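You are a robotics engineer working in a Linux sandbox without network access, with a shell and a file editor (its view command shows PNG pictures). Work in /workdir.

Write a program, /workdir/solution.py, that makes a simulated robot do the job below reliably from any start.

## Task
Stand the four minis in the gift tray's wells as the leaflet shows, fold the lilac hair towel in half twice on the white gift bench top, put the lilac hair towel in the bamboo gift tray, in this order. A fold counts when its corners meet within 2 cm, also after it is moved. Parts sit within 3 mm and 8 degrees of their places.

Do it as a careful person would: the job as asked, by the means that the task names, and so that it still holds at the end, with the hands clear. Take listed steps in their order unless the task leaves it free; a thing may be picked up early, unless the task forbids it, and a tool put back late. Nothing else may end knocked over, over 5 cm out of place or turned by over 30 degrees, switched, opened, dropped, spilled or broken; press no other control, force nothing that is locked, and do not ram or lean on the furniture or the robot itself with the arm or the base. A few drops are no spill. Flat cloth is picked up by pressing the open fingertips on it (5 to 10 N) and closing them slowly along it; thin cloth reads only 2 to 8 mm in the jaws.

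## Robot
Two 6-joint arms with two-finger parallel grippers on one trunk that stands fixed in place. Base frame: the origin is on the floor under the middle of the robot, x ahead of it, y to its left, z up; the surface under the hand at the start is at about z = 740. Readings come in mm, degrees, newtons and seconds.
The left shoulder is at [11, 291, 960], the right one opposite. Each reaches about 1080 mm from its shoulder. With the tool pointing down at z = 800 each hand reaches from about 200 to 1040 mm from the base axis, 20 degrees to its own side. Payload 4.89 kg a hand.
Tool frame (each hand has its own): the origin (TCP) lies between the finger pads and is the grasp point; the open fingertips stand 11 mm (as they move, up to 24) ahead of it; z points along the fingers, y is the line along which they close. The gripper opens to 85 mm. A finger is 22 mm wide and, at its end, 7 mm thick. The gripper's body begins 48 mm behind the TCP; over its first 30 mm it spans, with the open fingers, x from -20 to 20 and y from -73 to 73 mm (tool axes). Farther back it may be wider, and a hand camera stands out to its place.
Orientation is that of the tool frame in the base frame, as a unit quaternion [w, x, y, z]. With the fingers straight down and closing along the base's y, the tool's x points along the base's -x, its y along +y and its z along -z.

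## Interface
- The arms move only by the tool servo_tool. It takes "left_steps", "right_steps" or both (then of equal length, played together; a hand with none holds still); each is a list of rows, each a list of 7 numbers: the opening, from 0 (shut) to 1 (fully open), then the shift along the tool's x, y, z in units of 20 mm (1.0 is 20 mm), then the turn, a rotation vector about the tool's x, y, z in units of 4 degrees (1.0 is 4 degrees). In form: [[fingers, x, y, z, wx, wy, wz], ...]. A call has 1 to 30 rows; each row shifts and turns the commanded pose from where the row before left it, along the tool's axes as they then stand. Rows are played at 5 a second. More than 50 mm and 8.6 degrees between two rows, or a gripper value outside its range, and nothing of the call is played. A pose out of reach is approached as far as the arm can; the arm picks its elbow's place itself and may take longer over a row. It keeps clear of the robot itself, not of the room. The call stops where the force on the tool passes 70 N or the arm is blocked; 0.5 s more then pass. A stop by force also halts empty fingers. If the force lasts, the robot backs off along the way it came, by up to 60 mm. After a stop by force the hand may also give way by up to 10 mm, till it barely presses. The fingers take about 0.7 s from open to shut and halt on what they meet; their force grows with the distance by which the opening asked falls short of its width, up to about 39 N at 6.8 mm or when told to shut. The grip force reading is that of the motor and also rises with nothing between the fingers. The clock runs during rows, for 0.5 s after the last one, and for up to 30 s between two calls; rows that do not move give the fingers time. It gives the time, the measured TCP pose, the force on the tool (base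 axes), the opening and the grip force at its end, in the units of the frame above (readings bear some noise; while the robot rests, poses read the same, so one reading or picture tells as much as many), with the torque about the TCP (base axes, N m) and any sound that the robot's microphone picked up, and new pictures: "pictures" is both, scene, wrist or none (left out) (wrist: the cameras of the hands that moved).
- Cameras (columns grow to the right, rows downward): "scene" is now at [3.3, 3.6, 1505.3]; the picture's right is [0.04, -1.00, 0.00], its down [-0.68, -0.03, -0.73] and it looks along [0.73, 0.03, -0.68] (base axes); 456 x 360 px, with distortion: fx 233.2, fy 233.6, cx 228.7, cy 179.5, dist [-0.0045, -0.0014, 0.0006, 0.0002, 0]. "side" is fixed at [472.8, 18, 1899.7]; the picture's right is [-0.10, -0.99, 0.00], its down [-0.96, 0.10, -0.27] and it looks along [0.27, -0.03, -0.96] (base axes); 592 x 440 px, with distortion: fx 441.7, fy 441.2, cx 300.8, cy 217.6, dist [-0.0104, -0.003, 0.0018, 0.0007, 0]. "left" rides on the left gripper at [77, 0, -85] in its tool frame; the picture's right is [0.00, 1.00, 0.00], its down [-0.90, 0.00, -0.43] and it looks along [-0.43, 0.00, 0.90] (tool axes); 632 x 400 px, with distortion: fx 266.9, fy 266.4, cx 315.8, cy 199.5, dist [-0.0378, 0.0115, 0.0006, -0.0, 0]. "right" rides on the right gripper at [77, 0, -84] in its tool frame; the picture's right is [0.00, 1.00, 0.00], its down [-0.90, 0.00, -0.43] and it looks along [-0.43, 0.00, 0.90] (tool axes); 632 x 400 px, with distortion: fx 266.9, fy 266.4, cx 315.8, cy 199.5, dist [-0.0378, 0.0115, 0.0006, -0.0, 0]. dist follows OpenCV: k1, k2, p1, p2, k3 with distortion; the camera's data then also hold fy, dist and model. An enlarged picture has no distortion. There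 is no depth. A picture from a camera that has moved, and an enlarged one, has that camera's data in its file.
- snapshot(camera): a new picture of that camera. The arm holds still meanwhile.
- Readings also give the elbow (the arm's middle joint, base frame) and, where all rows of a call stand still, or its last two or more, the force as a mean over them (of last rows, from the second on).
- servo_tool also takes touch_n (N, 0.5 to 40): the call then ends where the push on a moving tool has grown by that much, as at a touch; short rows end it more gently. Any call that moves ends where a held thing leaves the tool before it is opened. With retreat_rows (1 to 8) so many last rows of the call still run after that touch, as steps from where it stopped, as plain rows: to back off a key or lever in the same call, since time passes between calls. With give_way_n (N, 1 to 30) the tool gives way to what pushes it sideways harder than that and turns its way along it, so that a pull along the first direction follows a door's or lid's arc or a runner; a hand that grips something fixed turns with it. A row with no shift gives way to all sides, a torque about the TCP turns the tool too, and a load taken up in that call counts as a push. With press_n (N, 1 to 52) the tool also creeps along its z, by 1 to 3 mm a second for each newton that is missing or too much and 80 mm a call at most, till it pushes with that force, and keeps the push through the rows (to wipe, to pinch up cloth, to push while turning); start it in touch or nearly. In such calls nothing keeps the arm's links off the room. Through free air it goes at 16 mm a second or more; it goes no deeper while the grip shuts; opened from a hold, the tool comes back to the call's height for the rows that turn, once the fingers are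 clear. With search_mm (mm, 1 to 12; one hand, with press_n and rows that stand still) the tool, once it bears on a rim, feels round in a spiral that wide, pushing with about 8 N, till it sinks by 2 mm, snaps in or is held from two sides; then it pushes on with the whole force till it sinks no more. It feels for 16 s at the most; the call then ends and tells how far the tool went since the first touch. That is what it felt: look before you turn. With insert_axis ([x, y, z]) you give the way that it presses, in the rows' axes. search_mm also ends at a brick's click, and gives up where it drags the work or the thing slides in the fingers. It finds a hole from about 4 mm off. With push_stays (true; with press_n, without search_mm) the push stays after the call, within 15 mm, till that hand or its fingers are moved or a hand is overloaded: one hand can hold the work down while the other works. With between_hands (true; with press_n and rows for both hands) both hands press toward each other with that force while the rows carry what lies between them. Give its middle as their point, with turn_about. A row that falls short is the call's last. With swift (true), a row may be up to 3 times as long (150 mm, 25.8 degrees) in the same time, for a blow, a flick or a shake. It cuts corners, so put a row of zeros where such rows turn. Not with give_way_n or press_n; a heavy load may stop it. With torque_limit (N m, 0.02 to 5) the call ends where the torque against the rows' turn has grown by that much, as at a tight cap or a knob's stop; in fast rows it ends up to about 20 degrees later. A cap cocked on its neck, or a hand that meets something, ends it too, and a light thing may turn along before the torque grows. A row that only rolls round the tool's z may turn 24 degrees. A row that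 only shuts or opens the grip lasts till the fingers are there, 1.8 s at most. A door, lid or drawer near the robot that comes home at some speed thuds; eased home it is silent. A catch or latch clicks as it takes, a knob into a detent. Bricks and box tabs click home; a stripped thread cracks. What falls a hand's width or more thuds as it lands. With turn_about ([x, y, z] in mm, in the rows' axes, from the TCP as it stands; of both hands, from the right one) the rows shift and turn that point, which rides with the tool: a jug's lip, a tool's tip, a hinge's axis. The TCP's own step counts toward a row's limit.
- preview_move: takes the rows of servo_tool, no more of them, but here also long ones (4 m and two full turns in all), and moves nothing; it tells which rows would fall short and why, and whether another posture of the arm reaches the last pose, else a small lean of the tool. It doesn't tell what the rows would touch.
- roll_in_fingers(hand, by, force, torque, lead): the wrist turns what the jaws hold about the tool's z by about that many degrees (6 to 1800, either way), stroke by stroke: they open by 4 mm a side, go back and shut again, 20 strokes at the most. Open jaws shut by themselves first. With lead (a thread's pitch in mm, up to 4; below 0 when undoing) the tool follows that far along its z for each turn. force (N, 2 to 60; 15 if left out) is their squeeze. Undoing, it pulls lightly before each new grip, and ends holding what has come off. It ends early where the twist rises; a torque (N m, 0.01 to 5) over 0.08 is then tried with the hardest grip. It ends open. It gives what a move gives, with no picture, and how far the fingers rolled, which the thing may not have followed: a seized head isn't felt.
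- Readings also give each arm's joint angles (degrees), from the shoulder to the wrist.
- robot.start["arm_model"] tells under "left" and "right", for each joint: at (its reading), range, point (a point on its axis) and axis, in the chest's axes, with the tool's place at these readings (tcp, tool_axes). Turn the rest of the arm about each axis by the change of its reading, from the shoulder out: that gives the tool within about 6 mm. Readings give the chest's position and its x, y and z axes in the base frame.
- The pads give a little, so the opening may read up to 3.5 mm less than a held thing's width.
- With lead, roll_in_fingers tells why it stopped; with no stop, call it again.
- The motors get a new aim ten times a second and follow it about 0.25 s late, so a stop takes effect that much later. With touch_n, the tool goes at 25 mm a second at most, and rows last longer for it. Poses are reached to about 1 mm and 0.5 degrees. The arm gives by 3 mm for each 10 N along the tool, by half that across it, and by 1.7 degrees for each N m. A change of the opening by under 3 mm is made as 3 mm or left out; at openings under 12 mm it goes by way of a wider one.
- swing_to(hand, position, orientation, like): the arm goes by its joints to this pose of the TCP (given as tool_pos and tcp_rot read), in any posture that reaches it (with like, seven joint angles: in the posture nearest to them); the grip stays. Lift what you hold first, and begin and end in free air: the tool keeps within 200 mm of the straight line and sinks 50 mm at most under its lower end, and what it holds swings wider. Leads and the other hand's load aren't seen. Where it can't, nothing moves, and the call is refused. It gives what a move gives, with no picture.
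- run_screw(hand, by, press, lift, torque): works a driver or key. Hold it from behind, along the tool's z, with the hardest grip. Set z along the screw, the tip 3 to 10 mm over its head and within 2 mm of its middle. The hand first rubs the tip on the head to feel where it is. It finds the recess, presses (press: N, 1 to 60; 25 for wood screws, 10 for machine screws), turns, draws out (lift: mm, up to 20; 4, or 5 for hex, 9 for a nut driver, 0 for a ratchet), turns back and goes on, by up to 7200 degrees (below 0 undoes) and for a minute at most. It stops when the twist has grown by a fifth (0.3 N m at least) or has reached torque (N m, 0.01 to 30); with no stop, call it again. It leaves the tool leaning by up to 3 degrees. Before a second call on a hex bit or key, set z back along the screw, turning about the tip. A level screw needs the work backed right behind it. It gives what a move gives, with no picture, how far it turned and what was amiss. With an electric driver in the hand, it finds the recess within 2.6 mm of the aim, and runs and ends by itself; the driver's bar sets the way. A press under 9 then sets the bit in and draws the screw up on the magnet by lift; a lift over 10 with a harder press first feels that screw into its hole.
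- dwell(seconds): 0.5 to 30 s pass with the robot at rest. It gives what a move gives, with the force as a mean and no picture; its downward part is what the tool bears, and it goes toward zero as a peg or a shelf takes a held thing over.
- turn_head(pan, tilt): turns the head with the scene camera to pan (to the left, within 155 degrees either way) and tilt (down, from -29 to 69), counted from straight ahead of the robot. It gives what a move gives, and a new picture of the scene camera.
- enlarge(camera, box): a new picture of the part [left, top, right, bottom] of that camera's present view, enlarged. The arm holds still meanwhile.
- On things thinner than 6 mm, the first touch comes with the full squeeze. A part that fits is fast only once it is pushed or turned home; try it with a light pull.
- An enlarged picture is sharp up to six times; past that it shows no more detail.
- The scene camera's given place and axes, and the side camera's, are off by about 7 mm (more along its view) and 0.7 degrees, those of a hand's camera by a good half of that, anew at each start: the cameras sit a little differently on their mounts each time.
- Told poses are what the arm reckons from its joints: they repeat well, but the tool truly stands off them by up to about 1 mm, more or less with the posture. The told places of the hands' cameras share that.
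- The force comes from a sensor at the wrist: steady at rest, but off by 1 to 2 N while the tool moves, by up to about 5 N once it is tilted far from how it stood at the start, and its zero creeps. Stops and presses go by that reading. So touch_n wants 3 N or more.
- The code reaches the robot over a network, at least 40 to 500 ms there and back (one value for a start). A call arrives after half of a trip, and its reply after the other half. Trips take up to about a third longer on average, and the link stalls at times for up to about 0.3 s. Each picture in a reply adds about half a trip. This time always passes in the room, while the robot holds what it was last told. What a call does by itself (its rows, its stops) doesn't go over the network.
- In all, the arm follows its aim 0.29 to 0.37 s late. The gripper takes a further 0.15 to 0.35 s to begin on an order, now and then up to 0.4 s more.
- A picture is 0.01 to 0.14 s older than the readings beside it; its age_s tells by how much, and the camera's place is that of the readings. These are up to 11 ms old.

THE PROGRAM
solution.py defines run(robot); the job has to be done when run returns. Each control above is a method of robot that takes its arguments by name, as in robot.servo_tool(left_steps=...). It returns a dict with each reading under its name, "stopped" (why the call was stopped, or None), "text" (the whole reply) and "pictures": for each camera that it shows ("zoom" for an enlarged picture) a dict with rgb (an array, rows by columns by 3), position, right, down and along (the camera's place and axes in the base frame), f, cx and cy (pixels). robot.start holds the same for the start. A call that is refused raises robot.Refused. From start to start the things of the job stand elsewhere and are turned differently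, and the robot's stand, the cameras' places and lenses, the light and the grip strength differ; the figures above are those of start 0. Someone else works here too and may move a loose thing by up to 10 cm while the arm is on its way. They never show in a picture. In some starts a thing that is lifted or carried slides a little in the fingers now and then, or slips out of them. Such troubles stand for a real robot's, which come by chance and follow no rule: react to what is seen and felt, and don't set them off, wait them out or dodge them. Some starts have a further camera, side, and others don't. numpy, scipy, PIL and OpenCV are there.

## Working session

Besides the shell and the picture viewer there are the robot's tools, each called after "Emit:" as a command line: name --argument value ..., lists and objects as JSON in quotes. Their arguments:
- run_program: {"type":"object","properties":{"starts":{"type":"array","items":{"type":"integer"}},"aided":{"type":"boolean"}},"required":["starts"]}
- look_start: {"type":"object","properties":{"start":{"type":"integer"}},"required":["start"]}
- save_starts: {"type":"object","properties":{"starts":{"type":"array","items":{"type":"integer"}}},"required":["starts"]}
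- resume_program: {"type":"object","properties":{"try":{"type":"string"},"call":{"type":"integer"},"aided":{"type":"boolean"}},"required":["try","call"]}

Start 0 reads:
t: 0.0
left_tool_pos: [552.8, 91.2, 1029.5]
left_tcp_rot: [-0.001, -0.001, 1.0, 0.001]
left_contact_force: [0.0, 0.0, 0.0]
left_ft_torque: [0.0, 0.0, 0.0]
left_width: 85.3
left_finger_force: 0.0
left_joint angles: [20.7, 13.5, 0.0, 91.5, 104.9, 90.0, 20.8]
left_elbow: [150.1, 379.1, 1373.0]
right_tool_pos: [604.6, -365.3, 992.5]
right_tcp_rot: [0.0, -0.001, 1.0, 0.0]
right_contact_force: [0.0, 0.0, 0.0]
right_ft_torque: [0.0, 0.0, 0.0]
right_width: 85.3
right_finger_force: 0.0
right_joint angles: [-8.5, 9.0, 0.0, 102.7, 111.7, 90.0, -8.5]
right_elbow: [127.0, -422.7, 1380.2]
chest position: [0.2, -0.2, 960.1]
chest axes: [[1.0, 0.0, 0.0], [0.0, 1.0, 0.0], [0.0, 0.0, 1.0]]
head pan, tilt: [2.3, 43.2]
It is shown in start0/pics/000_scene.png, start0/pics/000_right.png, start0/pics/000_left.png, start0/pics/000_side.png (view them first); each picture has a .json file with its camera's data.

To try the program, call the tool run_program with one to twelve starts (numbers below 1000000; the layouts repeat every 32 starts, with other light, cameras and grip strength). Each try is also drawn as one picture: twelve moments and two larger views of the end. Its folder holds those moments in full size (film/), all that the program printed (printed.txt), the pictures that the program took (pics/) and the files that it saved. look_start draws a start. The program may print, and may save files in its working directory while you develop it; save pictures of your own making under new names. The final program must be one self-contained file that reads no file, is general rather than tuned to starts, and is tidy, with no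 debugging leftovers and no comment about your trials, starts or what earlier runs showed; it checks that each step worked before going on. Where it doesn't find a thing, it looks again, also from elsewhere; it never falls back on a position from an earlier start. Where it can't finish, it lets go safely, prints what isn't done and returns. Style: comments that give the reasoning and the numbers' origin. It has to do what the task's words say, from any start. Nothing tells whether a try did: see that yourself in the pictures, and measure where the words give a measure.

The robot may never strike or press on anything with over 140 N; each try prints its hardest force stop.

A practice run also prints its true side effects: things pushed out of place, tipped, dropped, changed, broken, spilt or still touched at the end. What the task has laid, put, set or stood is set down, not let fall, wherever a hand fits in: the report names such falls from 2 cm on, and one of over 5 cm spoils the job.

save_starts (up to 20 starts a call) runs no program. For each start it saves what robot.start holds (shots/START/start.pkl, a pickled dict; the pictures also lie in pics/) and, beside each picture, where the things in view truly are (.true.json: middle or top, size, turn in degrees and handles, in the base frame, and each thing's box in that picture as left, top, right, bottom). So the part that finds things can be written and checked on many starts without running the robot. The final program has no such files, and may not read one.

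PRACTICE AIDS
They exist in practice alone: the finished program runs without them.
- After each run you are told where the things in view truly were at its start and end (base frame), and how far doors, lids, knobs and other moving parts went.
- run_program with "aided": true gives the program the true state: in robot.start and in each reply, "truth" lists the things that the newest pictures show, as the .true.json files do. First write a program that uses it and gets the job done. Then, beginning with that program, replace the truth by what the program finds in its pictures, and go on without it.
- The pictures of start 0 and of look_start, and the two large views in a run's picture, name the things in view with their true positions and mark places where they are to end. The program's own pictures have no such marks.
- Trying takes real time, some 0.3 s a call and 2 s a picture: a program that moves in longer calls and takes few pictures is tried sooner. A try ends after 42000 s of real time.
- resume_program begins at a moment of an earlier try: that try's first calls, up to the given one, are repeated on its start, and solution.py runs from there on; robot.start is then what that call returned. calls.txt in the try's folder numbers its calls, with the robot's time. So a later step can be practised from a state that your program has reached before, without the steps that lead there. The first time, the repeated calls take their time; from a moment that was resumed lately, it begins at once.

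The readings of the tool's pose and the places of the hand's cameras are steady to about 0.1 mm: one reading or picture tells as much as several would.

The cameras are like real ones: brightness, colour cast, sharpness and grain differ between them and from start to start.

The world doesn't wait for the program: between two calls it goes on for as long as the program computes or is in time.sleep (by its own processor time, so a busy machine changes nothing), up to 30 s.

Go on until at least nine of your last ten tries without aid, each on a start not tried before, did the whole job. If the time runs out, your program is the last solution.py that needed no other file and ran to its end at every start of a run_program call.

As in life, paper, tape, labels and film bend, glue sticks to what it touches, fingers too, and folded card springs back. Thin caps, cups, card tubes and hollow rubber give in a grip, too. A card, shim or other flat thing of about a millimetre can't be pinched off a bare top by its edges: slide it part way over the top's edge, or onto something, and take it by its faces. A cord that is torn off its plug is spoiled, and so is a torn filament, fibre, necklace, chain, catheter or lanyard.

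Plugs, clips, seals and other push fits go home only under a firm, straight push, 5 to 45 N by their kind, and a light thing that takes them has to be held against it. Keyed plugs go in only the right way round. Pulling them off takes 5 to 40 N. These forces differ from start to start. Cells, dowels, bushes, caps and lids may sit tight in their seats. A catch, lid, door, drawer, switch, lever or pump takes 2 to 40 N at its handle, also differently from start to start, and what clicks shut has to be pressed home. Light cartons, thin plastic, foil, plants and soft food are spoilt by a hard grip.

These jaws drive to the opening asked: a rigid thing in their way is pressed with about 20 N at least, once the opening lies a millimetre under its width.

```bash
cd /workdir && ls -laR . | head -50 && cat start0/pics/*.json | head -200; nproc; python3 -c "import cv2, numpy, scipy; print(cv2.__version__, numpy.__version__, scipy.__version__)"
```

```text
.:
total 16
drwxr-xr-x  4 agent agent 4096 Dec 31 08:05 .
drwxr-xr-x 22 root  root  4096 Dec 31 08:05 ..
drwxr-xr-x  2 agent agent 4096 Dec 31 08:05 pics
drwxr-xr-x  3 agent agent 4096 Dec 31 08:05 start0

./pics:
total 8
drwxr-xr-x 2 agent agent 4096 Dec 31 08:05 .
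drwxr-xr-x 4 agent agent 4096 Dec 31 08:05 ..

./start0:
total 12
drwxr-xr-x 3 agent agent 4096 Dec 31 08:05 .
drwxr-xr-x 4 agent agent 4096 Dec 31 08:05 ..
drwxr-xr-x 2 agent agent 4096 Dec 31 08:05 pics

./start0/pics:
total 1124
drwxr-xr-x 2 agent agent   4096 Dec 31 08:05 .
drwxr-xr-x 3 agent agent   4096 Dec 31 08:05 ..
-rw-r--r-- 1 agent agent    268 Jan  1  1970 000_left.json
-rw-r--r-- 1 agent agent 275734 Jan  1  1970 000_left.png
-rw-r--r-- 1 agent agent    272 Jan  1  1970 000_right.json
-rw-r--r-- 1 agent agent 330131 Jan  1  1970 000_right.png
-rw-r--r-- 1 agent agent    270 Jan  1  1970 000_scene.json
-rw-r--r-- 1 agent agent 207745 Jan  1  1970 000_scene.png
-rw-r--r-- 1 agent agent    272 Jan  1  1970 000_side.json
-rw-r--r-- 1 agent agent 307019 Jan  1  1970 000_side.png
{"position": [476.2, 90.8, 1114.2], "right": [-0.0034, 1.0, 0.0008], "down": [0.9036, 0.0027, 0.4284], "along": [0.4284, 0.0022, -0.9036], "f": 266.9, "cx": 315.8, "cy": 199.5, "fy": 266.4, "dist": [-0.0378, 0.0115, 0.0006, -0.0, 0], "model": "radial", "age_s": 0.021}{"position": [527.7, -365.5, 1077.7], "right": [-0.0019, 1.0, -0.0013], "down": [0.9026, 0.0023, 0.4305], "along": [0.4305, -0.0002, -0.9026], "f": 266.9, "cx": 315.8, "cy": 199.5, "fy": 266.4, "dist": [-0.0378, 0.0115, 0.0006, -0.0, 0], "model": "radial", "age_s": 0.017}{"position": [3.3, 3.6, 1505.3], "right": [0.0403, -0.9992, 0.0], "down": [-0.6839, -0.0276, -0.729], "along": [0.7284, 0.0294, -0.6845], "f": 233.2, "cx": 228.7, "cy": 179.5, "fy": 233.6, "dist": [-0.0045, -0.0014, 0.0006, 0.0002, 0], "model": "radial", "age_s": 0.044}{"position": [472.8, 18.0, 1899.7], "right": [-0.1033, -0.9947, 0.0], "down": [-0.9577, 0.0995, -0.27], "along": [0.2686, -0.0279, -0.9629], "f": 441.7, "cx": 300.8, "cy": 217.6, "fy": 441.2,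 "dist": [-0.0104, -0.003, 0.0018, 0.0007, 0], "model": "radial", "age_s": 0.044}2
4.12.0 2.3.5 1.16.1
```

View /workdir/start0/pics/000_scene.png

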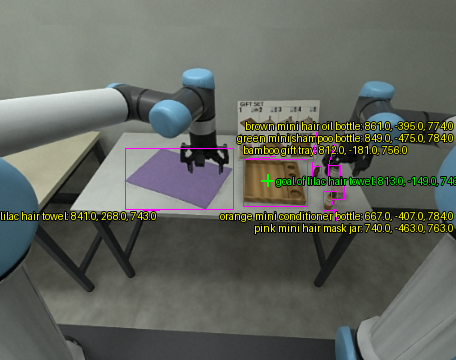

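View /workdir/start0/pics/000_side.png

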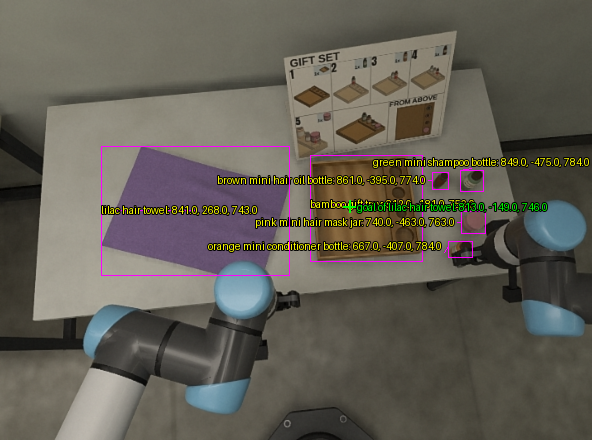

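View /workdir/start0/pics/000_left.png

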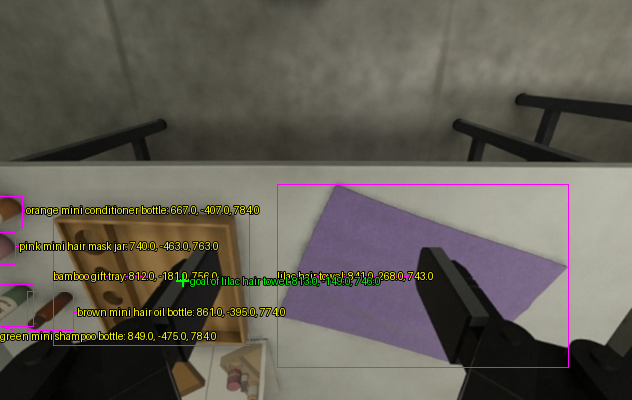

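View /workdir/start0/pics/000_right.png

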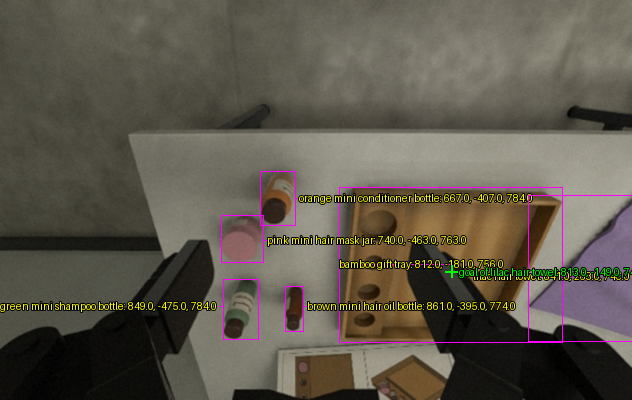

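Emit:
save_starts --starts '[0,1,2,3,4,5,6,7,8,9,10,11,12,13,14,15,16,17,18,19]'

```text
shots/0: start.pkl, pics/000_scene.true.json, pics/000_right.true.json, pics/000_left.true.json, pics/000_side.true.json
shots/1: start.pkl, pics/000_scene.true.json, pics/000_right.true.json, pics/000_left.true.json, pics/000_side.true.json
shots/2: start.pkl, pics/000_scene.true.json, pics/000_right.true.json, pics/000_left.true.json, pics/000_side.true.json
shots/3: start.pkl, pics/000_scene.true.json, pics/000_right.true.json, pics/000_left.true.json, pics/000_side.true.json
shots/4: start.pkl, pics/000_scene.true.json, pics/000_right.true.json, pics/000_left.true.json, pics/000_side.true.json
shots/5: start.pkl, pics/000_scene.true.json, pics/000_right.true.json, pics/000_left.true.json, pics/000_side.true.json
shots/6: start.pkl, pics/000_scene.true.json, pics/000_right.true.json, pics/000_left.true.json, pics/000_side.true.json
shots/7: start.pkl, pics/000_scene.true.json, pics/000_right.true.json, pics/000_left.true.json, pics/000_side.true.json
shots/8: start.pkl, pics/000_scene.true.json, pics/000_right.true.json, pics/000_left.true.json, pics/000_side.true.json
shots/9: start.pkl, pics/000_scene.true.json, pics/000_right.true.json, pics/000_left.true.json, pics/000_side.true.json
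shots/10: start.pkl, pics/000_scene.true.json, pics/000_right.true.json, pics/000_left.true.json, pics/000_side.true.json
shots/11: start.pkl, pics/000_scene.true.json, pics/000_right.true.json, pics/000_left.true.json, pics/000_side.true.json
shots/12: start.pkl, pics/000_scene.true.json, pics/000_right.true.json, pics/000_left.true.json, pics/000_side.true.json
shots/13: start.pkl, pics/000_scene.true.json, pics/000_right.true.json, pics/000_left.true.json, pics/000_side.true.json
shots/14: start.pkl, pics/000_scene.true.json, pics/000_right.true.json, pics/000_left.true.json, pics/000_side.true.json
shots/15: start.pkl, pics/000_scene.true.json, pics/000_right.true.json, pics/000_left.true.json, pics/000_side.true.json
shots/16: start.pkl, pics/000_scene.true.json, pics/000_right.true.json, pics/000_left.true.json, pics/000_side.true.json
shots/17: start.pkl, pics/000_scene.true.json, pics/000_right.true.json, pics/000_left.true.json, pics/000_side.true.json
shots/18: start.pkl, pics/000_scene.true.json, pics/000_right.true.json, pics/000_left.true.json, pics/000_side.true.json
shots/19: start.pkl, pics/000_scene.true.json, pics/000_right.true.json, pics/000_left.true.json, pics/000_side.true.json
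```

```bash
cd /workdir && ls -R shots | head -40; cat shots/0/pics/*scene*.true.json
```

```text
shots:
0
1
10
11
12
13
14
15
16
17
18
19
2
3
4
5
6
7
8
9

shots/0:
pics
start.pkl

shots/0/pics:
000_left.json
000_left.png
000_left.true.json
000_right.json
000_right.png
000_right.true.json
000_scene.json
000_scene.png
000_scene.true.json
000_side.json
000_side.png
000_side.true.json

{"time_s": 0.0, "things": [{"name": "bamboo gift tray", "centre": [812.0, -181.0, 756.0], "size": [270.0, 270.0, 32.0], "yaw": -92.0, "tilt": 0, "foot_top_z": [740.0, 772.0], "box": [243, 159, 307, 206]}, {"name": "green mini shampoo bottle", "centre": [849.0, -475.0, 784.0], "size": [34.0, 34.0, 89.0], "yaw": -121.0, "tilt": 0, "foot_top_z": [740.0, 829.0], "box": [328, 165, 340, 181]}, {"name": "orange mini conditioner bottle", "centre": [667.0, -407.0, 784.0], "size": [34.0, 34.0, 89.0], "yaw": -168.0, "tilt": 0, "foot_top_z": [740.0, 829.0], "box": [323, 191, 337, 210]}, {"name": "brown mini hair oil bottle", "centre": [861.0, -395.0, 774.0], "size": [26.0, 26.0, 69.0], "yaw": 31.0, "tilt": 0, "foot_top_z": [740.0, 809.0], "box": [312, 166, 321, 179]}, {"name": "pink mini hair mask jar", "centre": [740.0, -463.0, 763.0], "size": [48.0, 48.0, 46.0], "yaw": -19.0, "tilt": 0, "foot_top_z": [740.0, 786.0], "box": [331, 184, 344, 199]}, {"name": "lilac hair towel", "centre": [841.0, 268.0, 743.0], "corners": [[899.0, 12.0, 743.0], [1058.0, 420.0, 743.0], [779.0, 526.0, 745.0], [627.0, 117.0, 743.0]], "top_z": 752.0, "own_corners": [[627.0, 117.0, 743.0], [899.0, 12.0, 743.0], [1058.0, 420.0, 743.0], [779.0, 526.0, 745.0]], "lies_open": 0.99, "box": [125, 148, 233, 209]}, {"name": "white gift bench top", "top": [910.0, 50.0, 740.0], "size": [1280.0, 600.0], "yaw": -90.0}, {"name": "bamboo gift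 tray", "top": [813.0, -149.0, 746.0], "size": [193.0, 256.0], "yaw": -92.0}]}
```

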